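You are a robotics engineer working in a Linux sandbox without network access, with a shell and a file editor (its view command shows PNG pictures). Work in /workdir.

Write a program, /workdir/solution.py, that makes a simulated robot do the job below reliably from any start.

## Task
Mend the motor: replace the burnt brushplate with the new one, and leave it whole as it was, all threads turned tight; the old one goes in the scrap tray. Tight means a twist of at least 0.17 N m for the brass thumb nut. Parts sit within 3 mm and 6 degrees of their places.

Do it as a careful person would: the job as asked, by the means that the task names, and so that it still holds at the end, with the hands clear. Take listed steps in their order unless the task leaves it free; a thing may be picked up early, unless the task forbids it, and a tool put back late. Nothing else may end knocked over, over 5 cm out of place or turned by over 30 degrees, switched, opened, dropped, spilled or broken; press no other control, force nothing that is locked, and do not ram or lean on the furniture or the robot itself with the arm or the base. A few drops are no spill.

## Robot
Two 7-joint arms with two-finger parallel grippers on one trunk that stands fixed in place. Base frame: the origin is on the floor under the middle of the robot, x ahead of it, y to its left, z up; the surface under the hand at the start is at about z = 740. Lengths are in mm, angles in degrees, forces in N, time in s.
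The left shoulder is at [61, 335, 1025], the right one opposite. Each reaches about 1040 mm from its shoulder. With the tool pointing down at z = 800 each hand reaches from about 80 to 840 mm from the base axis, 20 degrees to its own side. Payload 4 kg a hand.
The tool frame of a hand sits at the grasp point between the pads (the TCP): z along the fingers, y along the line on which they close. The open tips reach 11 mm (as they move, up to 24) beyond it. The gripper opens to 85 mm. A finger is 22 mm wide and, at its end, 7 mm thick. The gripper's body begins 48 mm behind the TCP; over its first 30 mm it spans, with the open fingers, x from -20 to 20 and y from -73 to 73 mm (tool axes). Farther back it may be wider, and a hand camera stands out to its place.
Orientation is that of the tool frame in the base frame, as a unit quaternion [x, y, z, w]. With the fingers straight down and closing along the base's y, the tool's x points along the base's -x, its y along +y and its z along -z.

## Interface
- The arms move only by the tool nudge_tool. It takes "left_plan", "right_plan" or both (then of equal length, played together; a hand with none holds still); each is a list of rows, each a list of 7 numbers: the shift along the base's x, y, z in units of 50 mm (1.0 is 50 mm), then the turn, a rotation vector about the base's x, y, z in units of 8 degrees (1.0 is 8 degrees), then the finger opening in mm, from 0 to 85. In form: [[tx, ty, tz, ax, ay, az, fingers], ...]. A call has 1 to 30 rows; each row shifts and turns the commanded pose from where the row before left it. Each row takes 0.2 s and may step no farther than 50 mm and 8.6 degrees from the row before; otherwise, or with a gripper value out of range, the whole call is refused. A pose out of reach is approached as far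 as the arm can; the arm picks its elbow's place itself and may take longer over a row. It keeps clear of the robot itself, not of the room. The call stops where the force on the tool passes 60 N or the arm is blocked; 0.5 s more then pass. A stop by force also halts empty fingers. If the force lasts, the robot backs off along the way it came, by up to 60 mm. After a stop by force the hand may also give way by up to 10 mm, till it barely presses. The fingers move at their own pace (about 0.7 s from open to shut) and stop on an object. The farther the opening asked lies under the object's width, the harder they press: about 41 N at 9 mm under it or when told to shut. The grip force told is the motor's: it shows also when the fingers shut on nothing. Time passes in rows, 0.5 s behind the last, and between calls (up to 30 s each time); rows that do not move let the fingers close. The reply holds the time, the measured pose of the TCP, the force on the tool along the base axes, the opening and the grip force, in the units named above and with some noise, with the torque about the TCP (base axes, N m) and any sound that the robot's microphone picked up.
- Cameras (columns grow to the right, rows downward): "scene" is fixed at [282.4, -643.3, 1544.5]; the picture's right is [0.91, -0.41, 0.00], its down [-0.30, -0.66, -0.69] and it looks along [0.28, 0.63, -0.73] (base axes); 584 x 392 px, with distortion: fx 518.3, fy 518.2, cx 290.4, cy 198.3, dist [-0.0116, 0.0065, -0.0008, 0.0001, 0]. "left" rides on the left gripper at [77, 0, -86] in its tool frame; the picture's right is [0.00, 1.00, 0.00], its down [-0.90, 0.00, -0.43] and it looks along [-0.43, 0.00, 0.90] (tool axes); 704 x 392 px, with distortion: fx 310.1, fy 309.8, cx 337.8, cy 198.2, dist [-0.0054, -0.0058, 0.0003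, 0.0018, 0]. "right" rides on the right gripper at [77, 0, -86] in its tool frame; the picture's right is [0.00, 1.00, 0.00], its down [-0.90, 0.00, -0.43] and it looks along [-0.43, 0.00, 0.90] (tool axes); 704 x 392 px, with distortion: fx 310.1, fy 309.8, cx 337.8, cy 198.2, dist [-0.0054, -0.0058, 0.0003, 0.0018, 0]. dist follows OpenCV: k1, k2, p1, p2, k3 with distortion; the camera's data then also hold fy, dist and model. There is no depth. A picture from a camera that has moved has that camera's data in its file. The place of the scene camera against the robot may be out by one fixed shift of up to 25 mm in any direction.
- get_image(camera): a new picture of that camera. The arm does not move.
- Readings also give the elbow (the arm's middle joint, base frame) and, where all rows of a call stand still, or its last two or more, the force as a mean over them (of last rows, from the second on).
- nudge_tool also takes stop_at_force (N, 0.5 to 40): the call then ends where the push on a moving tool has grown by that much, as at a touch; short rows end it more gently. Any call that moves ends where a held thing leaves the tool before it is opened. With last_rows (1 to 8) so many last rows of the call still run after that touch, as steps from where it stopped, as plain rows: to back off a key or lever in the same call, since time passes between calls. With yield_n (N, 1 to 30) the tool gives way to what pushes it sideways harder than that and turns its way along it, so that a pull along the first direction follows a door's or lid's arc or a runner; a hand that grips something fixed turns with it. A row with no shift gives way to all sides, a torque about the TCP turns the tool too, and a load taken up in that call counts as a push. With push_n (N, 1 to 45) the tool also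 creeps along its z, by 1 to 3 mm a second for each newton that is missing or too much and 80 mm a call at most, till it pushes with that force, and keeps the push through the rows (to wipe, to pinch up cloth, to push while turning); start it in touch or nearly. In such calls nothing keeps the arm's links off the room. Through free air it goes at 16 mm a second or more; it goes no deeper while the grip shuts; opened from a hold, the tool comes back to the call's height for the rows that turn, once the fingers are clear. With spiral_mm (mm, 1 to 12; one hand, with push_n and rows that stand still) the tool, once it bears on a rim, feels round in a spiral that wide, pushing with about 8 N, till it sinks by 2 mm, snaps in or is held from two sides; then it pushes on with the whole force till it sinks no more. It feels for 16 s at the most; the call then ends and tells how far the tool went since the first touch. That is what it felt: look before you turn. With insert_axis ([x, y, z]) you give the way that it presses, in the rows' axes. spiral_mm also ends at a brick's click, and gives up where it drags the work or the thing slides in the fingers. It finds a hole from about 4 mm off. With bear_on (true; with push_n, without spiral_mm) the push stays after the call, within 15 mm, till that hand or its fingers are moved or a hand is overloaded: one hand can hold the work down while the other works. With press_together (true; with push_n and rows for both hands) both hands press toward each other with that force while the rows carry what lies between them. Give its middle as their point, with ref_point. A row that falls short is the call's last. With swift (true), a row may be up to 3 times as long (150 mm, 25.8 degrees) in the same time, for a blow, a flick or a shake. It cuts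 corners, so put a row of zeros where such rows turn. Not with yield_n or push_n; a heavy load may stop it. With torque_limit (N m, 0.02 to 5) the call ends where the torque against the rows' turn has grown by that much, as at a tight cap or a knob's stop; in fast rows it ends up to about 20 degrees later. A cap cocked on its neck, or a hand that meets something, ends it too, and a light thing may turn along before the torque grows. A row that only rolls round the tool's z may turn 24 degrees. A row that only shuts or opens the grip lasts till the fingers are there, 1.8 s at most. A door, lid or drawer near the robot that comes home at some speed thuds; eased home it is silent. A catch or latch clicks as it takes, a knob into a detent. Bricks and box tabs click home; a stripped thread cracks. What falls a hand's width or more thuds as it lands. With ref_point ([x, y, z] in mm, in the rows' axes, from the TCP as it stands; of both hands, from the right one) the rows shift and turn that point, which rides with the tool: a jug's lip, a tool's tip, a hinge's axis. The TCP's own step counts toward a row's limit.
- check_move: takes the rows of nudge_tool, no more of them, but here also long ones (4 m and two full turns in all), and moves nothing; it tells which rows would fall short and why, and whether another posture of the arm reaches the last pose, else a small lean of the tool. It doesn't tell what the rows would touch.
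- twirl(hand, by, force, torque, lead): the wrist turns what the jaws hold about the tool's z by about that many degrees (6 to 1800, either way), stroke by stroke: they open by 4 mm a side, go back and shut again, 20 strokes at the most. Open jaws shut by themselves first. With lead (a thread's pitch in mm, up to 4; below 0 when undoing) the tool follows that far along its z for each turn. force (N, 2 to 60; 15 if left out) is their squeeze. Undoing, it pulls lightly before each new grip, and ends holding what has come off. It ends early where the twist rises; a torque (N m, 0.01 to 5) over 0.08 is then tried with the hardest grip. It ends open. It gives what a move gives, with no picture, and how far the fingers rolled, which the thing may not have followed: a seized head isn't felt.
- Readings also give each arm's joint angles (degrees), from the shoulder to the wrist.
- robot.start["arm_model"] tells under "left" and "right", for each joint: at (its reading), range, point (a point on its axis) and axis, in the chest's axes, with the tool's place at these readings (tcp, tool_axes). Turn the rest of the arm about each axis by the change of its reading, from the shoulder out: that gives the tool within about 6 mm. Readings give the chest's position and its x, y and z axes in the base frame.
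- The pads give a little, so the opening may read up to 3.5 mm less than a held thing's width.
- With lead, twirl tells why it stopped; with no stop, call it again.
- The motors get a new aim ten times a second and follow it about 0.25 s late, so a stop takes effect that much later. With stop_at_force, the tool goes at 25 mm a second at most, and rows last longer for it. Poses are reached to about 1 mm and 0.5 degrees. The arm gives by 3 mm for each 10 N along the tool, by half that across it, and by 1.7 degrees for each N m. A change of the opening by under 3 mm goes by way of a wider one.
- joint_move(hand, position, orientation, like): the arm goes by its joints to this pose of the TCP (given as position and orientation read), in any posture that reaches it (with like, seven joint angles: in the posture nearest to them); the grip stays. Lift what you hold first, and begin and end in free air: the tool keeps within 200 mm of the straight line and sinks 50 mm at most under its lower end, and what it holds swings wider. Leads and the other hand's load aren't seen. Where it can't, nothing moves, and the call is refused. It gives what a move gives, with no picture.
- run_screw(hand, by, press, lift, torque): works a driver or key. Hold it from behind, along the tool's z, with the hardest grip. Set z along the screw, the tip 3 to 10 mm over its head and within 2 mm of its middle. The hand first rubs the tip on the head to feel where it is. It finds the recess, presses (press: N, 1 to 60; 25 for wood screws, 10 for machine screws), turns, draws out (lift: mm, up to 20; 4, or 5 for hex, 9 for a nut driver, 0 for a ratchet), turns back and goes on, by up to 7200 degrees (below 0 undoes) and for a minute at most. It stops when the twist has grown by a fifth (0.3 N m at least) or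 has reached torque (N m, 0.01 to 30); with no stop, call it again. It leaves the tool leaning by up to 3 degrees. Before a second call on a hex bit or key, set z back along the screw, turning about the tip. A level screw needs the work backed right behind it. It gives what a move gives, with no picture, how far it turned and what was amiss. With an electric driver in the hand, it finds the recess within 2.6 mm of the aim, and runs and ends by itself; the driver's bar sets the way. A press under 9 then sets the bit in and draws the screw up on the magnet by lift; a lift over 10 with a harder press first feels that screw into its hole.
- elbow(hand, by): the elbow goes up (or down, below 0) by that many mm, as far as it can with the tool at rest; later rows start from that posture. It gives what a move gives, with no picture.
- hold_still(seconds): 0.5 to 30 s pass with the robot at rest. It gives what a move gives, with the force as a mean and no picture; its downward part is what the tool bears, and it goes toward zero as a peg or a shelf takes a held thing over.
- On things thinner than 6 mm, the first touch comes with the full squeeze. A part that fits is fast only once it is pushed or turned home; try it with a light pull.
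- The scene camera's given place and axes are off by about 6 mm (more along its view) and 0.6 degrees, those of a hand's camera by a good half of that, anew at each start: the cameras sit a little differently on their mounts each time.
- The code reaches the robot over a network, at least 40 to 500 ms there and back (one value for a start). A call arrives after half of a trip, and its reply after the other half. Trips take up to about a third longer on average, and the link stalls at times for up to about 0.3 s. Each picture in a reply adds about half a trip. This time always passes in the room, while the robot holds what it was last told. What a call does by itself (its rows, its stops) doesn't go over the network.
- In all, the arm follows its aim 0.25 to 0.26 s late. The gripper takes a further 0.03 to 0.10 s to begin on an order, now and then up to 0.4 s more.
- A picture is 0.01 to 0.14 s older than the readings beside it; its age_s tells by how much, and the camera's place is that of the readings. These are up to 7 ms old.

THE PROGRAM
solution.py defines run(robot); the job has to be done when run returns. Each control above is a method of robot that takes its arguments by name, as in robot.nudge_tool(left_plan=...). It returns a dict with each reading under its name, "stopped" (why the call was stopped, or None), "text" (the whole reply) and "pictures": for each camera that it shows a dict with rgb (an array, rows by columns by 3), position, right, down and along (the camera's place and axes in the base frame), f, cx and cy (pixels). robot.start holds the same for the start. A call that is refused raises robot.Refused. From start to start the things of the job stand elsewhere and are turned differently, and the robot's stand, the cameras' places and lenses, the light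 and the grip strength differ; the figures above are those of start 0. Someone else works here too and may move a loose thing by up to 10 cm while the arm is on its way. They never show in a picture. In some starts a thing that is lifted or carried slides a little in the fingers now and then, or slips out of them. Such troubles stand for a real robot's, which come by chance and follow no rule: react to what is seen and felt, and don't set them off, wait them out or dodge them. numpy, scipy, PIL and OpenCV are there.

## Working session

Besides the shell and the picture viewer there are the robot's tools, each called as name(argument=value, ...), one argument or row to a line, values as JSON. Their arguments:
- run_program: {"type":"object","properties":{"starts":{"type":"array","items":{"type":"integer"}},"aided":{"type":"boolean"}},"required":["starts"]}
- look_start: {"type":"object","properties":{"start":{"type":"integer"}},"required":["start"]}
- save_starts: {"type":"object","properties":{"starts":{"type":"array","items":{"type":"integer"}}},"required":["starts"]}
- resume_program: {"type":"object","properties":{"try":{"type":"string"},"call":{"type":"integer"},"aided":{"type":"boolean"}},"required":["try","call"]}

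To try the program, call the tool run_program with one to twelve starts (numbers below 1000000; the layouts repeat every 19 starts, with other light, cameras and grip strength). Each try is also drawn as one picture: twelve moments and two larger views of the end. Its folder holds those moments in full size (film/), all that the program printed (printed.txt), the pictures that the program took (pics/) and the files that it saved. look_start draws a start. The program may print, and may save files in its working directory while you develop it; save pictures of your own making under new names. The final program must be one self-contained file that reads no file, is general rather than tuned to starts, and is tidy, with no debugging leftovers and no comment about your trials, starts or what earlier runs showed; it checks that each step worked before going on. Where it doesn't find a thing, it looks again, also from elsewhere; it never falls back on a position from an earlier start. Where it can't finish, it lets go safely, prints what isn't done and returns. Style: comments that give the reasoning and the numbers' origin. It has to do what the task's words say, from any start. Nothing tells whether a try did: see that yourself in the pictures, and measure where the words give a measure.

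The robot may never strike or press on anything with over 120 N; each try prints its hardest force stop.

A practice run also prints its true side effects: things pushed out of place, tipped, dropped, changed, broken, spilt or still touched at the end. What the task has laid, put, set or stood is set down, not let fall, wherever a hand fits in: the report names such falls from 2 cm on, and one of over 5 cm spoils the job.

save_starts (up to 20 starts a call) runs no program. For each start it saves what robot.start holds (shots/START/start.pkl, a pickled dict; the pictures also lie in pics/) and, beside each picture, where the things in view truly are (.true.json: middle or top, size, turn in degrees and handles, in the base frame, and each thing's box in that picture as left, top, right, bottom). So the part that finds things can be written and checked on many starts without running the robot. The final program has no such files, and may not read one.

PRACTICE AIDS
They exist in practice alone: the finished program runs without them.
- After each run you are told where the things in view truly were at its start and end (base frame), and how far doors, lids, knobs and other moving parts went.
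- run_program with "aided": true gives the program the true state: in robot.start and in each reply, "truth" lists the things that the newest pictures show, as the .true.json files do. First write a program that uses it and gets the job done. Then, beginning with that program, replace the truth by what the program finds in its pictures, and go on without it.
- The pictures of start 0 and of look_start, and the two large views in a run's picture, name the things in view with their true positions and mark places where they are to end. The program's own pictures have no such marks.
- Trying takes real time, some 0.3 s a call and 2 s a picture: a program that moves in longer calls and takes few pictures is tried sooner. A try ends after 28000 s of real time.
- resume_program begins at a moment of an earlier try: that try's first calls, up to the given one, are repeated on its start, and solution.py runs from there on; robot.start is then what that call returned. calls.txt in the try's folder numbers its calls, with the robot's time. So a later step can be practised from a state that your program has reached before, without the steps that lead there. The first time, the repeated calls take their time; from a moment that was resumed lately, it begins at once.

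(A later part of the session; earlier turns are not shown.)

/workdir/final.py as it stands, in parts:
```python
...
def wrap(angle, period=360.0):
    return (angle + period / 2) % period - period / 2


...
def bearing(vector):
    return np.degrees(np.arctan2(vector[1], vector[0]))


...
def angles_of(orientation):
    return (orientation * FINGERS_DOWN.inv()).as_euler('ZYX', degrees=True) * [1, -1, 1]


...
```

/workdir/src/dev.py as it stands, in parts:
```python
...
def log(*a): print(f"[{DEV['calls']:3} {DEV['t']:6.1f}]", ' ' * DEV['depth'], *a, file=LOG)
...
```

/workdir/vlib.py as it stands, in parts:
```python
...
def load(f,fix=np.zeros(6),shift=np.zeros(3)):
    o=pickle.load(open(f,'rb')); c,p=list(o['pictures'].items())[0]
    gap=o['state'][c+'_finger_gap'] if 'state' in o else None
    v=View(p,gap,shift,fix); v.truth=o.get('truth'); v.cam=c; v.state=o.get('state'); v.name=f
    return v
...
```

run_program(
  starts=[0,1,2,4,8,9,10,11,14,15],
  aided=true,
)

```text
start 0: the program crashed; ended at 435 s after 200 calls; force stops 0; side effects: mend cap is still touched; picture: runs/020_start0/film.png
truly, at the start (base frame, mm): new brushplate middle [519.0, 130.0, 747.0], turned -38.0 degrees; motor end cover middle [635.0, -50.0, 831.0], turned -90.0 degrees; brass thumb nut middle [635.0, -12.0, 850.0], turned -90.0 degrees; brass thumb nut middle [635.0, -88.0, 850.0], turned -90.0 degrees; scrap tray top [656.0, -320.0, 744.0], turned -116.0 degrees
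truly, at the end (base frame, mm): new brushplate middle [519.0, 130.0, 747.0], turned -38.0 degrees; motor end cover middle [635.0, -50.0, 831.0], turned -90.0 degrees; brass thumb nut middle [635.0, -12.0, 850.0], turned -90.0 degrees; brass thumb nut middle [551.0, 5.0, 751.0], turned 7.0 degrees; scrap tray top [656.0, -320.0, 744.0], turned -116.0 degrees; scrap tray middle [656.0, -320.0, 752.0], turned -116.0 degrees; motor leaflet middle [959.0, 1.0, 873.0], turned -95.0 degrees
fallen 70 heading 118 at [-91.6  10.9  10.9] right
take: right arm stopped in row 6 (right hand): the held thing left the tool
recovered in 153 right nut: err [-0.6  0.2  0. ] yaw 0.0 tilt 0.0 | true [495.0, -20.0, 753.0] -165.0 0
topple: right arm stopped in row 26 (right hand): the held thing left the tool
topple: Found zero norm quaternions in `quat`.
topple: Found zero norm quaternions in `quat`.
topple: there is no room for the hand at the right nut
Traceback (most recent call last):
  File "solution.py", line 1634, in run
    tries('topple', lambda: (pick(), put(True)))
    ~~~~~^^^^^^^^^^^^^^^^^^^^^^^^^^^^^^^^^^^^^^^
  File "solution.py", line 1610, in tries
    if not (job.attempt(name, f) or any(job.attempt(name, job.free_hand, job.find_missing, f) for _ in range(3))): raise Trouble('gave up')
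                                                                                                                   ^^^^^^^^^^^^^^^^^^^^^^^^
<run_path>.Trouble: gave up

start 1: the program crashed; ended at 802 s after 442 calls; force stops 0; side effects: mend nut1 is still touched; picture: runs/020_start1/film.png
truly, at the start (base frame, mm): new brushplate middle [534.0, 190.0, 747.0], turned -143.0 degrees; motor end cover middle [585.0, 0.0, 831.0], turned -90.0 degrees; brass thumb nut middle [585.0, 38.0, 850.0], turned -90.0 degrees; brass thumb nut middle [585.0, -38.0, 850.0], turned -90.0 degrees; scrap tray top [563.0, -226.0, 744.0], turned -90.0 degrees; scrap tray middle [563.0, -226.0, 752.0], turned -90.0 degrees; white loom lead middle [574.0, -476.0, 744.0]; white loom plug middle [719.0, -410.0, 748.0], turned -90.0 degrees; red loom lead middle [620.0, -511.0, 744.0]
truly, at the end (base frame, mm): new brushplate middle [534.0, 190.0, 747.0], turned -143.0 degrees; motor end cover middle [585.0, 0.0, 831.0], turned -90.0 degrees; brass thumb nut middle [585.0, 38.0, 850.0], turned -90.0 degrees; brass thumb nut middle [443.0, -96.0, 889.0], turned -98.0 degrees; scrap tray top [563.0, -226.0, 744.0], turned -90.0 degrees; scrap tray middle [563.0, -226.0, 752.0], turned -90.0 degrees; motor leaflet middle [849.0, 10.0, 873.0], turned -90.0 degrees; white loom lead middle [574.0, -476.0, 744.0]; white loom plug middle [719.0, -410.0, 748.0], turned -90.0 degrees
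fallen 90 heading -23 at [-90.4 -21.6  12.2] right
take: the fingers shut to 0 mm on the right nut
take: the right nut is not seen where it should be
recovered in 158 right nut: err [-0.1  0.1  0.1] yaw 0.0 tilt 0.0 | true [475.0, 91.0, 753.0] 15.0 0
topple: the right nut has slipped out of the fingers
fallen 70 heading 4 at [-114.7  -31.    10.9] right
take: right arm stopped in row 6 (right hand): the held thing left the tool
recovered in 138 right nut: err [0.2 0.2 0.1] yaw 0.0 tilt 0.0 | true [474.0, 91.0, 753.0] 159.0 0
topple: right arm does not reach [ 447. -129.  910.]
topple: right arm does not reach [404.  22. 910.]
topple: right arm does not reach [463.  96. 910.]
topple: right arm does not reach [ 432. -105.  910.]
Traceback (most recent call last):
  File "solution.py", line 1633, in run
    if rng.random() < 0.6: tries('topple', lambda: (pick(), put(False)))
                           ~~~~~^^^^^^^^^^^^^^^^^^^^^^^^^^^^^^^^^^^^^^^^
  File "solution.py", line 1610, in tries
    if not (job.attempt(name, f) or any(job.attempt(name, job.free_hand, job.find_missing, f) for _ in range(3))): raise Trouble('gave up')
                                                                                                                   ^^^^^^^^^^^^^^^^^^^^^^^^
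<run_path>.Trouble: gave up

start 2: the program crashed; ended at 709 s after 359 calls; force stops 0; side effects: none; picture: runs/020_start2/film.png
truly, at the start (base frame, mm): new brushplate middle [591.0, 251.0, 747.0], turned 69.0 degrees; motor end cover middle [635.0, 50.0, 831.0], turned -90.0 degrees; brass thumb nut middle [635.0, 88.0, 850.0], turned -90.0 degrees; brass thumb nut middle [635.0, 12.0, 850.0], turned -90.0 degrees; scrap tray top [624.0, -188.0, 744.0], turned -89.0 degrees; scrap tray middle [624.0, -188.0, 752.0], turned -89.0 degrees; white loom lead middle [623.0, -426.0, 744.0]; white loom plug middle [769.0, -360.0, 748.0], turned -90.0 degrees
truly, at the end (base frame, mm): new brushplate middle [591.0, 251.0, 747.0], turned 69.0 degrees; motor end cover middle [635.0, 50.0, 831.0], turned -90.0 degrees; brass thumb nut middle [635.0, 88.0, 850.0], turned -90.0 degrees; brass thumb nut middle [650.0, 147.0, 753.0], turned -118.0 degrees; scrap tray top [624.0, -188.0, 744.0], turned -89.0 degrees; motor leaflet middle [931.0, 36.0, 873.0], turned -96.0 degrees; scrap tray middle [624.0, -188.0, 752.0], turned -89.0 degrees; white loom lead middle [623.0, -426.0, 744.0]; red loom lead middle [670.0, -462.0, 744.0]; blue loom lead middle [664.0, -504.0, 744.0]
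topple: the fingers shut to 0 mm on the right nut
topple: the right nut is not seen where it should be
fallen 180 heading 0 at [-105.3  -17.3   13. ] left
recovered in 120 right nut: err [-0.   0.2  0.1] yaw 0.0 tilt 0.0 | true [525.0, -41.0, 753.0] -23.0 0
topple: the right nut has slipped out of the fingers
fallen 180 heading 0 at [-75.2  17.   13. ] left
recovered in 119 right nut: err [0.1 0.2 0.1] yaw 0.0 tilt 0.0 | true [525.0, -40.0, 753.0] -53.0 0
fallen 0 heading 0 at [15.2 96.5 13. ] left
take: left arm does not reach [650. 146. 910.]
take: left arm does not reach [650. 146. 910.]
take: left arm does not reach [650. 146. 910.]
take: left arm does not reach [650. 146. 910.]
Traceback (most recent call last):
  File "solution.py", line 1637, in run
    tries('take', lambda: (job.take(arm, nut), job.park(arm, nut)))
    ~~~~~^^^^^^^^^^^^^^^^^^^^^^^^^^^^^^^^^^^^^^^^^^^^^^^^^^^^^^^^^^
  File "solution.py", line 1610, in tries
    if not (job.attempt(name, f) or any(job.attempt(name, job.free_hand, job.find_missing, f) for _ in range(3))): raise Trouble('gave up')
                                                                                                                   ^^^^^^^^^^^^^^^^^^^^^^^^
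<run_path>.Trouble: gave up

start 4: the program crashed; ended at 555 s after 310 calls; force stops 0; side effects: none; picture: runs/020_start4/film.png
truly, at the start (base frame, mm): new brushplate middle [607.0, 261.0, 747.0], turned 163.0 degrees; motor end cover middle [635.0, 100.0, 831.0], turned -90.0 degrees; brass thumb nut middle [635.0, 138.0, 850.0], turned -90.0 degrees; brass thumb nut middle [635.0, 62.0, 850.0], turned -90.0 degrees; scrap tray top [719.0, -152.0, 744.0], turned -111.0 degrees; scrap tray middle [719.0, -152.0, 752.0], turned -111.0 degrees; white loom lead middle [624.0, -376.0, 744.0]
truly, at the end (base frame, mm): new brushplate middle [607.0, 261.0, 747.0], turned 163.0 degrees; motor end cover middle [635.0, 100.0, 831.0], turned -90.0 degrees; brass thumb nut middle [635.0, 138.0, 850.0], turned -90.0 degrees; brass thumb nut middle [428.0, 203.0, 753.0], turned 58.0 degrees; scrap tray top [719.0, -152.0, 744.0], turned -111.0 degrees; white loom lead middle [624.0, -376.0, 744.0]; scrap tray middle [719.0, -152.0, 752.0], turned -111.0 degrees; blue loom lead middle [665.0, -454.0, 744.0]; red loom lead middle [670.0, -411.0, 744.0]
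fallen 180 heading 0 at [-75.2  73.9  13. ] left
take: left arm stopped in row 11 (left hand): the held thing left the tool
take: left arm stopped in row 6 (left hand): the held thing left the tool
recovered in 226 right nut: err [-0.5  0.1  0. ] yaw 0.0 tilt 0.0 | true [496.0, 131.0, 753.0] 13.0 0
topple: left arm does not reach [498. 135. 910.]
topple: left arm stopped in row 6 (left hand): the held thing left the tool
topple: left arm does not reach [483. 158. 910.]
topple: the fingers shut to 0 mm on the right nut
Traceback (most recent call last):
  File "solution.py", line 1633, in run
    if rng.random() < 0.6: tries('topple', lambda: (pick(), put(False)))
                           ~~~~~^^^^^^^^^^^^^^^^^^^^^^^^^^^^^^^^^^^^^^^^
  File "solution.py", line 1610, in tries
    if not (job.attempt(name, f) or any(job.attempt(name, job.free_hand, job.find_missing, f) for _ in range(3))): raise Trouble('gave up')
                                                                                                                   ^^^^^^^^^^^^^^^^^^^^^^^^
<run_path>.Trouble: gave up

start 8: the program crashed; ended at 222 s after 95 calls; force stops 0; side effects: none; picture: runs/020_start8/film.png
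truly, at the start (base frame, mm): new brushplate middle [537.0, 55.0, 747.0], turned 58.0 degrees; motor end cover middle [685.0, -50.0, 831.0], turned -90.0 degrees; brass thumb nut middle [685.0, -12.0, 850.0], turned -90.0 degrees; brass thumb nut middle [685.0, -88.0, 850.0], turned -90.0 degrees; scrap tray top [664.0, -315.0, 744.0], turned -106.0 degrees; scrap tray middle [664.0, -315.0, 752.0], turned -106.0 degrees
truly, at the end (base frame, mm): new brushplate middle [537.0, 55.0, 747.0], turned 58.0 degrees; motor end cover middle [685.0, -50.0, 831.0], turned -90.0 degrees; brass thumb nut middle [685.0, -12.0, 850.0], turned -90.0 degrees; brass thumb nut middle [594.0, -138.0, 751.0], turned 73.0 degrees; scrap tray top [664.0, -315.0, 744.0], turned -106.0 degrees; scrap tray middle [664.0, -315.0, 752.0], turned -106.0 degrees; motor leaflet middle [947.0, -3.0, 873.0], turned -85.0 degrees; white loom plug middle [819.0, -460.0, 748.0], turned -90.0 degrees; white loom lead middle [674.0, -526.0, 744.0]
topple: Found zero norm quaternions in `quat`.
topple: Found zero norm quaternions in `quat`.
topple: Found zero norm quaternions in `quat`.
topple: Found zero norm quaternions in `quat`.
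Traceback (most recent call last):
  File "solution.py", line 1634, in run
    tries('topple', lambda: (pick(), put(True)))
    ~~~~~^^^^^^^^^^^^^^^^^^^^^^^^^^^^^^^^^^^^^^^
  File "solution.py", line 1610, in tries
    if not (job.attempt(name, f) or any(job.attempt(name, job.free_hand, job.find_missing, f) for _ in range(3))): raise Trouble('gave up')
                                                                                                                   ^^^^^^^^^^^^^^^^^^^^^^^^
<run_path>.Trouble: gave up

start 9: the program ran to its end; ended at 639 s after 340 calls; force stops 0; side effects: none; picture: runs/020_start9/film.png
truly, at the start (base frame, mm): new brushplate middle [692.0, 136.0, 747.0], turned 91.0 degrees; motor end cover middle [635.0, 0.0, 831.0], turned -90.0 degrees; brass thumb nut middle [635.0, 38.0, 850.0], turned -90.0 degrees; brass thumb nut middle [635.0, -38.0, 850.0], turned -90.0 degrees; scrap tray top [638.0, -198.0, 744.0], turned -104.0 degrees; scrap tray middle [638.0, -198.0, 752.0], turned -104.0 degrees
truly, at the end (base frame, mm): new brushplate middle [692.0, 136.0, 747.0], turned 91.0 degrees; motor end cover middle [635.0, 0.0, 831.0], turned -90.0 degrees; brass thumb nut middle [635.0, 38.0, 850.0], turned -90.0 degrees; brass thumb nut middle [496.0, -29.0, 753.0], turned 106.0 degrees; scrap tray top [638.0, -198.0, 744.0], turned -104.0 degrees; white loom lead middle [624.0, -476.0, 744.0]; red loom lead middle [670.0, -511.0, 744.0]; blue loom lead middle [665.0, -554.0, 744.0]; scrap tray middle [638.0, -198.0, 752.0], turned -104.0 degrees
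fallen 90 heading 171 at [-73.8  32.2  12.2] left
recovered in 61 right nut: err [-0.6 -0.5 -0.1] yaw 0.0 tilt 0.0 | true [496.0, -29.0, 753.0] -132.0 0
fallen 70 heading 133 at [-92.9 -47.2  10.9] left
recovered in 108 right nut: err [-0.7  0.1 -0.1] yaw 0.0 tilt 0.0 | true [495.0, 30.0, 753.0] 140.0 0
fallen 70 heading 164 at [-75.4 -43.8  10.9] left
recovered in 61 right nut: err [-0.3 -0.3 -0.1] yaw 0.0 tilt 0.0 | true [496.0, -29.0, 753.0] 106.0 0

start 10: the program crashed; ended at 734 s after 398 calls; force stops 0; side effects: none; picture: runs/020_start10/film.png
truly, at the start (base frame, mm): new brushplate middle [616.0, 258.0, 747.0], turned 59.0 degrees; motor end cover middle [535.0, 100.0, 831.0], turned -90.0 degrees; brass thumb nut middle [535.0, 138.0, 850.0], turned -90.0 degrees; brass thumb nut middle [535.0, 62.0, 850.0], turned -90.0 degrees; scrap tray top [589.0, -69.0, 744.0], turned -86.0 degrees
truly, at the end (base frame, mm): new brushplate middle [616.0, 258.0, 747.0], turned 59.0 degrees; motor end cover middle [535.0, 100.0, 831.0], turned -90.0 degrees; brass thumb nut middle [535.0, 138.0, 850.0], turned -90.0 degrees; brass thumb nut middle [425.0, 189.0, 752.0], turned -6.0 degrees; scrap tray top [589.0, -69.0, 744.0], turned -86.0 degrees; white loom lead middle [523.0, -376.0, 744.0]; red loom lead middle [570.0, -412.0, 744.0]; blue loom lead middle [564.0, -454.0, 744.0]; scrap tray middle [589.0, -69.0, 752.0], turned -86.0 degrees; blue loom plug middle [604.0, -532.0, 748.0], turned 180.0 degrees; red loom plug middle [668.0, -467.0, 748.0], turned 180.0 degrees; white loom plug middle [669.0, -310.0, 748.0], turned -90.0 degrees; motor leaflet middle [844.0, 95.0, 873.0], turned -98.0 degrees
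topple: left arm stopped in row 6 (left hand): the held thing left the tool
fallen 70 heading 135 at [-76.1 -16.2  10.9] left
recovered in 155 right nut: err [-0.7 -0.3  0. ] yaw 0.0 tilt 0.0 | true [425.0, 191.0, 753.0] 109.0 0
fallen 90 heading 166 at [-77.6 -30.9  12.2] left
take: left arm does not reach [409.  35. 910.]
recovered in 78 right nut: err [0.2 0.2 0. ] yaw 0.0 tilt 0.0 | true [425.0, 190.0, 753.0] -11.0 0
fallen 90 heading -171 at [-65.3 -42.3  12.2] left
take: left arm stopped in row 6 (left hand): the held thing left the tool
take: left arm does not reach [426. 206. 910.]
take: left arm does not reach [427. 205. 910.]
take: left arm does not reach [427. 205. 910.]
Traceback (most recent call last):
  File "solution.py", line 1637, in run
    tries('take', lambda: (job.take(arm, nut), job.park(arm, nut)))
    ~~~~~^^^^^^^^^^^^^^^^^^^^^^^^^^^^^^^^^^^^^^^^^^^^^^^^^^^^^^^^^^
  File "solution.py", line 1610, in tries
    if not (job.attempt(name, f) or any(job.attempt(name, job.free_hand, job.find_missing, f) for _ in range(3))): raise Trouble('gave up')
                                                                                                                   ^^^^^^^^^^^^^^^^^^^^^^^^
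<run_path>.Trouble: gave up

start 11: the program crashed; ended at 555 s after 280 calls; force stops 0; side effects: none; picture: runs/020_start11/film.png
truly, at the start (base frame, mm): new brushplate middle [509.0, 250.0, 747.0], turned 97.0 degrees; motor end cover middle [535.0, 0.0, 831.0], turned -90.0 degrees; brass thumb nut middle [535.0, 38.0, 850.0], turned -90.0 degrees; brass thumb nut middle [535.0, -38.0, 850.0], turned -90.0 degrees; scrap tray top [617.0, -192.0, 744.0], turned -83.0 degrees; scrap tray middle [617.0, -192.0, 752.0], turned -83.0 degrees
truly, at the end (base frame, mm): new brushplate middle [509.0, 250.0, 747.0], turned 97.0 degrees; motor end cover middle [535.0, 0.0, 831.0], turned -90.0 degrees; brass thumb nut middle [535.0, 38.0, 850.0], turned -90.0 degrees; brass thumb nut middle [404.0, -119.0, 751.0], turned -90.0 degrees; scrap tray top [617.0, -192.0, 744.0], turned -83.0 degrees; scrap tray middle [617.0, -192.0, 752.0], turned -83.0 degrees; white loom lead middle [524.0, -476.0, 744.0]; red loom lead middle [570.0, -511.0, 744.0]; blue loom lead middle [565.0, -554.0, 744.0]; white loom plug middle [669.0, -410.0, 748.0], turned -90.0 degrees; blue loom plug middle [604.0, -632.0, 748.0], turned -180.0 degrees; red loom plug middle [668.0, -567.0, 748.0], turned -180.0 degrees
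topple: the fingers shut to 0 mm on the right nut
topple: the right nut is not seen where it should be
fallen 0 heading 0 at [-87.9  51.8  13. ] left
recovered in 28 right nut: err [-0.  -0.4  0.3] yaw 0.0 tilt 0.0 | true [425.0, -89.0, 753.0] -42.0 0
topple: Found zero norm quaternions in `quat`.
topple: Found zero norm quaternions in `quat`.
topple: Found zero norm quaternions in `quat`.
fallen 180 heading 0 at [-89.2 -43.9  13. ] left
take: the right nut has slipped out of the fingers
take: left arm stopped in row 19 (left hand): the held thing left the tool
take: the right nut has slipped out of the fingers
take: the right nut has slipped out of the fingers
Traceback (most recent call last):
  File "solution.py", line 1637, in run
    tries('take', lambda: (job.take(arm, nut), job.park(arm, nut)))
    ~~~~~^^^^^^^^^^^^^^^^^^^^^^^^^^^^^^^^^^^^^^^^^^^^^^^^^^^^^^^^^^
  File "solution.py", line 1610, in tries
    if not (job.attempt(name, f) or any(job.attempt(name, job.free_hand, job.find_missing, f) for _ in range(3))): raise Trouble('gave up')
                                                                                                                   ^^^^^^^^^^^^^^^^^^^^^^^^
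<run_path>.Trouble: gave up

start 14: the program crashed; ended at 397 s after 222 calls; force stops 0; side effects: none; picture: runs/020_start14/film.png
truly, at the start (base frame, mm): new brushplate middle [441.0, 114.0, 747.0], turned 163.0 degrees; motor end cover middle [535.0, -50.0, 831.0], turned -90.0 degrees; brass thumb nut middle [535.0, -12.0, 850.0], turned -90.0 degrees; brass thumb nut middle [535.0, -88.0, 850.0], turned -90.0 degrees; scrap tray top [608.0, -300.0, 744.0], turned -86.0 degrees; scrap tray middle [608.0, -300.0, 752.0], turned -86.0 degrees; white loom plug middle [669.0, -460.0, 748.0], turned -90.0 degrees; white loom lead middle [524.0, -526.0, 744.0]; motor leaflet middle [757.0, 49.0, 873.0], turned -89.0 degrees; red loom lead middle [570.0, -561.0, 744.0]
truly, at the end (base frame, mm): new brushplate middle [441.0, 114.0, 747.0], turned 163.0 degrees; motor end cover middle [535.0, -50.0, 831.0], turned -90.0 degrees; brass thumb nut middle [535.0, -12.0, 850.0], turned -90.0 degrees; brass thumb nut middle [363.0, -11.0, 751.0], turned -15.0 degrees; scrap tray top [608.0, -300.0, 744.0], turned -86.0 degrees; motor leaflet middle [757.0, 49.0, 873.0], turned -89.0 degrees; scrap tray middle [608.0, -300.0, 752.0], turned -86.0 degrees
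fallen 90 heading 48 at [-19.1  96.8  12.2] right
recovered in 97 right nut: err [-0.6 -0.1  0.1] yaw 0.0 tilt 0.0 | true [395.0, -19.0, 753.0] 97.0 0
topple: right arm does not reach [349.  -6. 975.]
topple: right arm does not reach [349.  -6. 975.]
topple: right arm does not reach [349.  -6. 975.]
topple: right arm does not reach [349.  -6. 975.]
Traceback (most recent call last):
  File "solution.py", line 1633, in run
    if rng.random() < 0.6: tries('topple', lambda: (pick(), put(False)))
                           ~~~~~^^^^^^^^^^^^^^^^^^^^^^^^^^^^^^^^^^^^^^^^
  File "solution.py", line 1610, in tries
    if not (job.attempt(name, f) or any(job.attempt(name, job.free_hand, job.find_missing, f) for _ in range(3))): raise Trouble('gave up')
                                                                                                                   ^^^^^^^^^^^^^^^^^^^^^^^^
<run_path>.Trouble: gave up

start 15: the program ran to its end; ended at 581 s after 341 calls; force stops 0; side effects: none; picture: runs/020_start15/film.png
truly, at the start (base frame, mm): new brushplate middle [425.0, 198.0, 747.0], turned 116.0 degrees; motor end cover middle [535.0, 50.0, 831.0], turned -90.0 degrees; brass thumb nut middle [535.0, 88.0, 850.0], turned -90.0 degrees; brass thumb nut middle [535.0, 12.0, 850.0], turned -90.0 degrees; scrap tray top [683.0, -179.0, 744.0], turned -84.0 degrees; motor leaflet middle [745.0, 138.0, 873.0], turned -94.0 degrees
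truly, at the end (base frame, mm): new brushplate middle [425.0, 198.0, 747.0], turned 116.0 degrees; motor end cover middle [535.0, 50.0, 831.0], turned -90.0 degrees; brass thumb nut middle [535.0, 88.0, 850.0], turned -90.0 degrees; brass thumb nut middle [424.0, -39.0, 753.0], turned 69.0 degrees; scrap tray top [683.0, -179.0, 744.0], turned -84.0 degrees; white loom lead middle [524.0, -426.0, 744.0]; red loom lead middle [570.0, -461.0, 744.0]; blue loom lead middle [565.0, -504.0, 744.0]; blue loom plug middle [604.0, -582.0, 748.0], turned -180.0 degrees; white loom plug middle [669.0, -360.0, 748.0], turned -90.0 degrees; red loom plug middle [668.0, -517.0, 748.0], turned -180.0 degrees
fallen 90 heading -151 at [-90.6  11.4  12.2] right
recovered in 62 right nut: err [-0.3 -0.1 -0.2] yaw 0.0 tilt 0.0 | true [395.0, 20.0, 753.0] -112.0 0
topple: right arm does not reach [437.  30. 910.]
topple: right arm does not reach [427. -45. 910.]
fallen 70 heading -3 at [-79.5 -45.9  10.9] right
recovered in 102 right nut: err [ 0.3 -0.1 -0.2] yaw 0.0 tilt 0.0 | true [394.0, 81.0, 753.0] 47.0 0
topple: right arm does not reach [394.  76. 910.]
fallen 0 heading 0 at [-66.8  77.   13. ] right
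recovered in 27 right nut: err [ 0.1 -0.4 -0.2] yaw 0.0 tilt 0.0 | true [424.0, -39.0, 753.0] 69.0 0
```

```bash
cd /workdir && grep -A22 "TROUBLE Traceback" runs/020_start8/log.txt | head -40 | cut -c1-170; cat > lg2.sh <<'E'
#!/bin/bash
# lg2.sh RUN PATTERN N : the N lines before the first match
grep -m${4:-1} -B$3 "$2" runs/$1/log.txt | sed -E 's/stopped in row/STOP/; s/\((right|left) hand\): the force on the tool changed by as much as was asked//; s/\{.stop_at_force.: ([0-9.]+)\}/f\1/; s/ T \[[^]]*\]//; s/ +/ /g' | cut -c1-260
E
chmod +x lg2.sh; for s in 1 2 14 10; do echo == $s; ./lg2.sh 020_start$s "does not reach" 12; done
```

```text
== 1
[338 632.5] nudge r 4 f20.0 [473.6 91.2 788.6] d [-0.3 0.5 0.3] [23.2 0.2 -0. ] F [0.4, 0.3, -0.4] gap 24.1 38.0 J7 4.9
[339 634.4] nudge r 6 [473.8 89.4 909.5] d [ 0. -1.5 -0.6] [23.2 0.2 -0.2] F [0.3, 0.9, -0.8] gap 24.1 38.0 J7 0.5
[339 634.4] > lean_over
[340 640.5] nudge r 26 [409.2 45.7 910.2] d [ 1.6 -0.1 0.1] [-178.2 0. 0.1] F [0.2, 0.4, -0.6] gap 24.1 37.7 J7 -174.9
[341 640.5] < lean_over ((array([407.6, 45.8, 770.1]), -178.6226201243502, np.int64(-50)), False, 0.0)
[341 640.5] > lean_over
[342 642.0] nudge r 9 [413. 20.6 911.4] d [-33.8 149.9 1.3] [172.3 0.2 -0.1] F [-0.6, -0.4, -0.5] gap 24.1 38.3 J7 -175.3 right hand out of reach, approached as far as the arm can: row 2 (row 2: joint 6, 7 at its end (1 is at the shoulder); short by 19.0 mm an
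[343 643.1] nudge r 2 [413. 20.6 911.5] d [-33.8 149.9 1.4] [172.4 0.2 -0.1] F [0.6, -0.3, -1.1] gap 24.1 37.7 J7 -175.3
[344 644.1] nudge r 8 [413.4 15.4 911.1] d [-33.4 144.7 1. ] [171.3 0.2 -0.1] F [-0.1, -0.5, 0.2] gap 24.1 38.1 J7 -175.3 right hand out of reach, approached as far as the arm can: row 1 (row 1: joint 6, 7 at its end (1 is at the shoulder); short by 17.0 mm an
[345 645.2] nudge r 2 [413.4 15.5 910.9] d [-33.4 144.8 0.8] [171.4 0.2 -0.1] F [0.5, -0.2, 0.1] gap 24.1 37.8 J7 -175.3
[346 646.1] nudge r 8 [413.6 11.8 910.8] d [-33.2 141.1 0.7] [170.5 -0.2 -0.4] F [0.8, 0.9, -0.8] gap 24.1 37.8 J7 -175.2 right hand out of reach, approached as far as the arm can: row 1 (row 1: joint 6, 7 at its end (1 is at the shoulder); short by 17.0 mm an
[347 647.3] nudge r 2 [413.7 11.8 910.6] d [-33.1 141.1 0.5] [170.6 -0.2 -0.4] F [0.2, -0.3, -0.3] gap 24.1 37.8 J7 -175.2
[347 647.3] TROUBLE right arm does not reach [ 447. -129. 910.]
== 2
[330 671.2] nudge l 21 [625.9 148.1 974.1] d [ 0.5 1.3 -1. ] [-0.1 -0.3 0.5] F [0.1, 0.4, 0.3] gap 85.2 0.0 J7 3.3
[331 671.2] picture lookouts
[331 671.2] < hunt right nut: err [ 0.1 -0.6 0.1] yaw 0.0 tilt 0.0 | true [650.0, 147.0, 753.0] -118.0 0
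[331 671.2] ==== recover
[331 671.2] > take right nut
[332 678.8] nudge l 30 [641.8 145.9 928.2] d [-4.8 -0.6 8.8] [-166.7 -0.1 0.1] F [0.7, -0.2, -0.5] gap 85.2 0.0 J7 -175.1 left hand out of reach, approached as far as the arm can: row 24 (row 24: joint 7 at its end (1 is at the shoulder); short by 2.0 mm and 3
[333 679.8] nudge l 6 [640.7 145.7 928.7] d [-9.4 -0.7 18.6] [-166.7 -0.1 0.2] F [0.7, -0.2, 0.3] gap 85.2 0.0 J7 -174.9 left hand out of reach, approached as far as the arm can: row 1 (row 1: joint 7 at its end (1 is at the shoulder); short by 2.0 mm and 8.0 
[334 681.0] nudge l 2 [640.7 145.8 928.6] d [-9.4 -0.6 18.5] [-166.7 -0.1 0.1] F [0.2, -0.3, -0.1] gap 85.2 0.1 J7 -174.9
[335 681.9] nudge l 13 [640.7 145.8 928.6] d [-9.4 -0.6 18.5] [-166.7 -0.1 0.1] F [0.5, 0.2, 0.5] gap 85.2 0.0 J7 -174.9 left hand out of reach, approached as far as the arm can: row 1 (row 1: joint 7 at its end (1 is at the shoulder); short by 2.0 mm and 8.0 
[336 683.1] nudge l 2 [640.7 145.8 928.6] d [-9.4 -0.6 18.5] [-166.7 -0.1 0.1] F [-0.3, 0.3, -0.5] gap 85.2 0.1 J7 -174.9
[337 684.1] nudge l 13 [640.7 145.8 928.6] d [-9.4 -0.6 18.5] [-166.7 -0.1 0.1] F [-0.3, -0.1, 0.8] gap 85.2 0.1 J7 -174.9 left hand out of reach, approached as far as the arm can: row 1 (row 1: joint 7 at its end (1 is at the shoulder); short by 2.0 mm and 8.
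[338 685.3] nudge l 2 [640.7 145.8 928.6] d [-9.4 -0.6 18.5] [-166.7 -0.1 0.1] F [-0.2, 0.0, -0.5] gap 85.2 0.0 J7 -174.9
[338 685.3] TROUBLE left arm does not reach [650. 146. 910.]
== 14
[192 363.4] nudge r 1 [345.4 -16.1 763.9] d [ 0.4 -0.1 -0. ] [-160.7 -50.1 -0.7] F [0.5, 0.6, -0.4] gap 38.7 0.1 J7 -14.1
[193 364.2] nudge r 1 [345.4 -16.1 763.9] d [ 0.4 -0.1 -0. ] [-160.7 -50.1 -0.7] F [0.5, -0.7, 0.3] gap 38.7 0.1 J7 -14.1
[194 365.5] nudge r 4 [332.4 -20.3 775.5] d [ 0.6 0.5 -0.1] [-161.3 -50. -0.7] F [-1.7, -0.7, 0.8] gap 38.7 0.1 J7 -9.0
[195 368.0] nudge r 6 [331.9 -21.4 911.5] d [ 0.1 -0.6 1.4] [-161. -50.1 -0.4] F [0.6, 1.2, 0.2] gap 38.7 0.0 J7 30.3
[195 368.0] > find_missing
[195 368.0] > hunt right nut
[196 372.5] nudge r 27 [341.2 -11.3 947.5] d [ -7.8 -5.6 -27.6] [-68.4 -21.1 -0.1] F [0.6, -0.1, -0.9] gap 85.3 0.1 J7 175.3 right hand out of reach, approached as far as the arm can: row 16 (row 16: joint 6, 7 at its end (1 is at the shoulder); short by 4.0 m
[197 373.4] nudge r 2 [341.4 -11.3 947.7] d [ -7.6 -5.6 -27.4] [-68.4 -21.1 0. ] F [0.5, -0.1, 0.2] gap 85.3 0.1 J7 175.2
[198 374.2] nudge r 12 [340.9 -11.5 947.8] d [ -8.1 -5.8 -27.3] [-68. -21. 0.] F [-1.0, 0.0, 0.7] gap 85.3 0.1 J7 175.6 right hand out of reach, approached as far as the arm can: row 1 (row 1: joint 6, 7 at its end (1 is at the shoulder); short by 2.0 mm and 6
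[199 375.2] nudge r 2 [340.8 -11.5 947.6] d [ -8.2 -5.8 -27.5] [-68.1 -21. -0.2] F [-0.1, -0.7, 0.4] gap 85.3 0.0 J7 175.6
[200 376.0] nudge r 12 [339.9 -12. 947.7] d [ -9.1 -6.3 -27.4] [-68. -21. 0.] F [-0.3, 0.2, -0.2] gap 85.3 0.0 J7 175.4 right hand out of reach, approached as far as the arm can: row 1 (row 1: joint 6, 7 at its end (1 is at the shoulder); short by 3.0 mm and 6
[201 377.0] nudge r 2 [339.9 -12. 947.7] d [ -9.1 -6.3 -27.4] [-68.1 -21. -0.2] F [-0.2, 0.0, 0.4] gap 85.3 0.0 J7 175.4
[201 377.0] TROUBLE right arm does not reach [349. -6. 975.]
== 10
[264 509.8] nudge l 6 f4.0 [417.5 23.2 775.2] d [ 0.8 0.5 -0.9] [123.2 -55.1 -0.1] F [-0.4, 0.1, -0.1] gap 23.8 36.9 J7 48.9
[265 511.9] nudge l 22 f2.5 [417.2 22.3 770.4] d [ 0.5 -0.4 16.3] [123.2 -55.1 -0.1] F [0.3, -0.8, 1.0] gap 23.8 37.0 J7 49.2 STOP 7 
[265 511.9] > release right nut
[266 512.9] nudge l 1 [417.2 22.3 770.4] d [ 0.1 -0.4 0. ] [123.2 -55.1 -0.1] F [-0.3, 0.0, -1.1] gap 38.3 0.1 J7 49.2
[267 513.6] nudge l 1 [417.2 22.3 770.4] d [ 0.1 -0.4 0. ] [123.2 -55.1 -0.1] F [0.0, 0.3, 0.4] gap 38.3 0.1 J7 49.2
[268 516.2] nudge l 4 [409.4 35.3 780.6] d [ 0.6 0.1 -0.3] [123.2 -55.1 -0. ] F [0.4, 1.0, 0.7] gap 38.3 0.1 J7 85.9
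[269 518.5] nudge l 6 [410.4 34.7 789.2] d [ 1.5 -0.5 -120.8] [123.4 -55. 0.4] F [0.3, 0.8, -0.1] gap 38.3 0.0 J7 118.4 left hand out of reach, approached as far as the arm can: row 1 (row 1: joint 4 at its end (1 is at the shoulder); short by 18.0 mm and 0.0 
[270 519.5] nudge l 2 [410.5 34.7 789.2] d [ 1.6 -0.5 -120.8] [123.4 -55. 0.4] F [0.4, 0.0, -0.2] gap 38.3 0.1 J7 118.4
[271 520.3] nudge l 6 [412.3 33.9 801. ] d [ 3.4 -1.3 -109. ] [123.4 -55. 0.4] F [0.2, 1.4, -0.2] gap 38.3 0.0 J7 114.6 left hand out of reach, approached as far as the arm can: row 1 (row 1: joint 4 at its end (1 is at the shoulder); short by 13.0 mm and 0.0 
[272 521.2] nudge l 2 [412.4 33.9 800.8] d [ 3.5 -1.3 -109.2] [123.5 -55.1 0.6] F [-0.9, -0.2, -0.4] gap 38.3 0.0 J7 114.7
[273 522.0] nudge l 5 [414. 33.8 809. ] d [ 5.1 -1.4 -101. ] [123.5 -55. 0.4] F [-0.2, 0.5, 0.3] gap 38.3 0.1 J7 111.9 left hand out of reach, approached as far as the arm can: row 1 (row 1: joint 4 at its end (1 is at the shoulder); short by 18.0 mm and 0.0 d
[274 523.0] nudge l 2 [413.8 33.6 809.3] d [ 4.9 -1.6 -100.7] [123.4 -55. 0.4] F [0.1, -0.1, 0.2] gap 38.3 0.0 J7 111.9
[274 523.0] TROUBLE left arm does not reach [409. 35. 910.]
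```

```bash
cd /workdir && cat > t30.py <<'E'
from vlib import *
import glob
for f in sorted(glob.glob(sys.argv[1])):
    o=pickle.load(open(f,'rb')); c=list(o['pictures'])[0]; s=o['state']; p=np.array(s[c+'_position']); a=angles_of(Rotation.from_quat(s[c+'_orientation']))
    side=1 if c=='left' else -1; b=bearing(p-[60,335*side,0]); J=np.array(s[c+'_joint angles'])
    print(f[9:],c[0],p.round(),a.round(),'J',J.round(),'dev',round(wrap(J[6]-170+side*(a[0]-b))),np.round(s[c+'_elbow']))
E
python3 t30.py 'runs/020_start2/p*' | cut -c1-170; python3 t30.py 'runs/017_start20/p*' | cut -c1-170 | awk 'NR%3==0'; python3 - <<'E'
import pickle,glob
o=pickle.load(open(glob.glob('/workdir/shots/0/start.pkl')[0],'rb'))
print(o['arm_model']['left'])
E
```

```text
start2/p003_find_motor.pkl l [ 562.  102. 1028.] [ 0. -0.  0.] J [ 11.  38. -29.  61.  17.  86. 144.] dev -1 [ 310.  288. 1359.]
start2/p005_measure_motor.pkl l [632.  49. 957.] [ 0. -0.  0.] J [ 18.  53. -26.  44.  21.  87. 145.] dev 1 [ 380.  234. 1284.]
start2/p007_measure_motor.pkl l [631.  48. 904.] [ 0. -0.  0.] J [ 17.  54. -26.  51.  21.  79. 143.] dev 0 [ 387.  237. 1274.]
start2/p009_measure_motor.pkl l [632.  46. 905.] [90.  0.  0.] J [23. 52. -8. 50.  7. 78. 60.] dev 7 [ 368.  203. 1280.]
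start2/p011_measure_motor.pkl l [632.  47. 905.] [180.  -0.   0.] J [ 31.  52.  12.  51. -10.  77. -21.] dev 16 [ 348.  165. 1282.]
start2/p013_measure_motor.pkl l [632.  46. 906.] [-90.  -0.  -0.] J [  37.   54.   30.   51.  -24.   80. -104.] dev 22 [ 335.  127. 1271.]
start2/p051_measure_hold.pkl l [526. -39. 911.] [-1.  0. -0.] J [ 40.  45.   3.  64.  -2.  71. 145.] dev 12 [ 290.  144. 1322.]
start2/p059_park.pkl l [526. -39. 820.] [-1.  0.  0.] J [ 39.  50.   2.  71.  -2.  58. 144.] dev 12 [ 316.  130. 1294.]
start2/p061_sight.pkl l [527. -39. 815.] [12.  0.  0.] J [ 41.  51.   5.  71.  -4.  59. 132.] dev 13 [ 313.  125. 1288.]
start2/p075_sight.pkl l [526. -41. 816.] [13.  0. -0.] J [ 41.  51.   5.  71.  -4.  58. 132.] dev 13 [ 308.  118. 1290.]
start2/p079_lookouts.pkl l [501. -39. 975.] [-0.  0.  0.] J [ 41.  39.   2.  63.  -1.  78. 141.] dev 11 [ 266.  161. 1350.]
start2/p082_sight.pkl l [471.  66. 827.] [-13.  -0.   0.] J [ 32.  39.  -1.  95.   1.  46. 159.] dev 10 [ 284.  193. 1354.]
start2/p105_lookouts.pkl l [514.  32. 975.] [-0.  0.  0.] J [  4.  52. -71.  69.  48.  89. 115.] dev -22 [ 385.  320. 1287.]
start2/p107_sight.pkl l [527.  32. 842.] [-0.  0.  0.] J [  3.  61. -65.  78.  56.  74. 110.] dev -27 [ 425.  321. 1234.]
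start2/p130_sight.pkl l [515. -24. 836.] [6. 0. 0.] J [ 53.  49.  29.  75. 156. -62. -27.] dev -153 [ 260.   78. 1296.]
start2/p132_sight.pkl l [511. -16. 824.] [ 8.  0. -0.] J [ 53.  49.  29.  78. 155. -59. -27.] dev -152 [ 260.   78. 1296.]
start2/p156_sight.pkl l [523. 142. 817.] [-8. -0.  0.] J [ 38.  42.  26.  94. 158. -49.   5.] dev -151 [ 291.  164. 1334.]
start2/p165_measure_hold.pkl l [524. -41. 910.] [-8. -0.  0.] J [ 53.  47.  31.  65. 157. -74. -16.] dev -155 [ 251.   86. 1311.]
start2/p173_park.pkl l [525. -42. 819.] [-8. -0.  0.] J [ 53.  53.  30.  71. 153. -63. -13.] dev -152 [ 269.   62. 1274.]
start2/p175_sight.pkl l [525. -42. 816.] [-8. -0.  0.] J [ 53.  54.  30.  71. 153. -63. -13.] dev -152 [ 271.   61. 1271.]
start2/p190_lookouts.pkl l [500. -39. 976.] [-0.  0. -0.] J [ 58.  42.  38.  64. 155. -82. -24.] dev -153 [ 213.   91. 1334.]
start2/p193_sight.pkl l [479. -87. 843.] [ 0. -0. -0.] J [ 62.  52.  36.  71. 150. -66. -25.] dev -150 [ 221.   37. 1282.]
start2/p214_lookouts.pkl l [512.  78. 977.] [-0.  0.  0.] J [ 49.  34.  35.  78. 161. -74. -14.] dev -154 [ 222.  152. 1370.]
start2/p217_sight.pkl l [560.  68. 844.] [-0. -0.  0.] J [ 44.  48.  32.  78. 154. -62.  -9.] dev -151 [ 288.  113. 1304.]
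start2/p240_sight.pkl l [514. -24. 836.] [ 6. -0.  0.] J [ 65.  58.  59.  76. 131. -73. -12.] dev -137 [ 219.    6. 1244.]
start2/p242_sight.pkl l [511. -21. 822.] [ 6. -0.  0.] J [ 66.  58.  58.  78. 130. -71. -10.] dev -136 [ 218.    5. 1239.]
start2/p266_sight.pkl l [525. 141. 816.] [-8. -0. -0.] J [ 48.  47.  44.  94. 142. -56.  18.] dev -138 [ 276.  101. 1306.]
start2/p275_measure_hold.pkl l [528. -40. 910.] [-8. -0. -0.] J [ 59.  51.  48.  65. 144. -78.  -8.] dev -147 [ 235.   53. 1287.]
start2/p283_park.pkl l [524. -40. 818.] [-8. -0.  0.] J [ 60.  56.  45.  72. 140. -67.  -5.] dev -144 [ 245.   31. 1253.]
start2/p285_sight.pkl l [525. -40. 816.] [-8. -0.  0.] J [ 60.  57.  45.  72. 140. -67.  -5.] dev -144 [ 246.   28. 1253.]
start2/p307_lookouts.pkl l [480.  16. 976.] [-0. -0.  0.] J [ 55.  34.  32.  76. 162. -75. -23.] dev -156 [ 204.  139. 1369.]
start2/p309_sight.pkl l [507.  18. 822.] [ 9. -0.  0.] J [ 52.  47.  30.  84. 154. -56. -24.] dev -149 [ 255.   89. 1310.]
start2/p331_lookouts.pkl l [626. 148. 974.] [-0. -0.  0.] J [ 39.  49.  53.  58. 143. -88.   3.] dev -149 [ 314.  130. 1298.]
start20/p008_measure_motor.pkl r [587.  -5. 905.] [-0.  0. -0.] J [ 18.  53. -35.  56.  28.  78. 133.] dev -5 [ 383. -235. 1278.]
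start20/p014_measure_motor.pkl r [585.  -1. 905.] [90.  0. -0.] J [  42.   50.   24.   58.  -18.   75. -111.] dev 21 [ 303. -119. 1299.]
start20/p091_measure_hold.pkl r [444. -31. 906.] [-1.  0.  0.] J [  5.  46. -60.  89.  41.  69. 107.] dev -24 [ 356. -314. 1322.]
start20/p112_measure_hold.pkl r [356.  50. 910.] [-1.  0.  0.] J [ 19.  44. -58.  90.  39.  68.  94.] dev -22 [ 334. -246. 1334.]
start20/p133_measure_hold.pkl r [ 404. -118.  908.] [-1. -0. -0.] J [ -9.  38. -63. 105.  38.  62. 111.] dev -26 [ 308. -380. 1361.]
start20/p146_sight.pkl r [584.   2. 882.] [-46.   0.  -0.] J [ 16.  56. -42.  58.  35.  77.  83.] dev -9 [ 396. -243. 1261.]
start20/p165_scrap.pkl r [ 564. -228.  913.] [-1.  0.  0.] J [-18.  47. -56.  83.  40.  72. 137.] dev -20 [ 346. -433. 1314.]
start20/p185_install.pkl r [585.  -1. 881.] [-46.  -0.   0.] J [ 16.  56. -39.  58.  32.  76.  84.] dev -7 [ 395. -238. 1265.]
start20/p206_install.pkl r [584.   1. 888.] [-92.   0.   0.] J [ 21.  52. -27.  58.  22.  74.  44.] dev -2 [ 373. -215. 1281.]
start20/p227_install.pkl r [583.   0. 901.] [-91.   0.   0.] J [ 22.  52. -26.  57.  21.  75.  44.] dev -1 [ 364. -213. 1291.]
start20/p244_measure_hold.pkl r [584. -40. 887.] [23. -0.  1.] J [  8.  56. -51.  63.  41.  77. 150.] dev -13 [ 405. -292. 1261.]
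start20/p365_yaw.pkl r [585. -37. 876.] [-73.   0.  -0.] J [ 10.  56. -45.  64.  38.  74.  56.] dev -12 [ 396. -278. 1268.]
start20/p381_yaw.pkl r [585.  38. 878.] [-156.    0.    0.] J [ 33.  54.  -5.  52.   5.  74. -14.] dev 8 [ 348. -152. 1275.]
{'at': [14.15, 20.97, -25.43, 70.4, 8.84, 90.5, 141.96], 'range': [[-175.0, 175.0], [-126.0, 126.0], [-175.0, 175.0], [2.0, 145.0], [-175.0, 175.0], [-117.0, 117.0], [-175.0, 175.0]], 'point': [[60.0, 330.0, -128.4], [61.3, 335.2, 0.0], [135.9, 323.0, 196.4], [205.0, 299.6, 393.9], [365.4, 166.3, 396.7], [448.7, 101.0, 397.6], [448.6, 100.8, 230.1]], 'axis': [[0.0, 0.0, -1.0], [0.2444, 0.9697, 0.0], [0.347, -0.0875, 0.9338], [0.6095, 0.7778, -0.1537], [0.7879, -0.6157, 0.0087], [0.6157, 0.788, 0.0], [0.0001, 0.0, -1.0]], 'slides': [False, False, False, False, False, False, False], 'tcp': [448.6, 100.8, 88.1], 'tool_axes': [[-1.0, -0.0005, -0.0001], [-0.0005, 1.0, 0.0], [0.0001, 0.0, -1.0]]}Traceback (most recent call last):
  File "/workdir/t30.py", line 4, in <module>
    o=pickle.load(open(f,'rb')); c=list(o['pictures'])[0]; s=o['state']; p=np.array(s[c+'_position']); a=angles_of(Rotation.from_quat(s[c+'_orientation']))
                  ~~~~^^^^^^^^
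IsADirectoryError: [Errno 21] Is a directory: 'runs/020_start2/pics'
Traceback (most recent call last):
  File "/workdir/t30.py", line 4, in <module>
    o=pickle.load(open(f,'rb')); c=list(o['pictures'])[0]; s=o['state']; p=np.array(s[c+'_position']); a=angles_of(Rotation.from_quat(s[c+'_orientation']))
                  ~~~~^^^^^^^^
IsADirectoryError: [Errno 21] Is a directory: 'runs/017_start20/pics'
```

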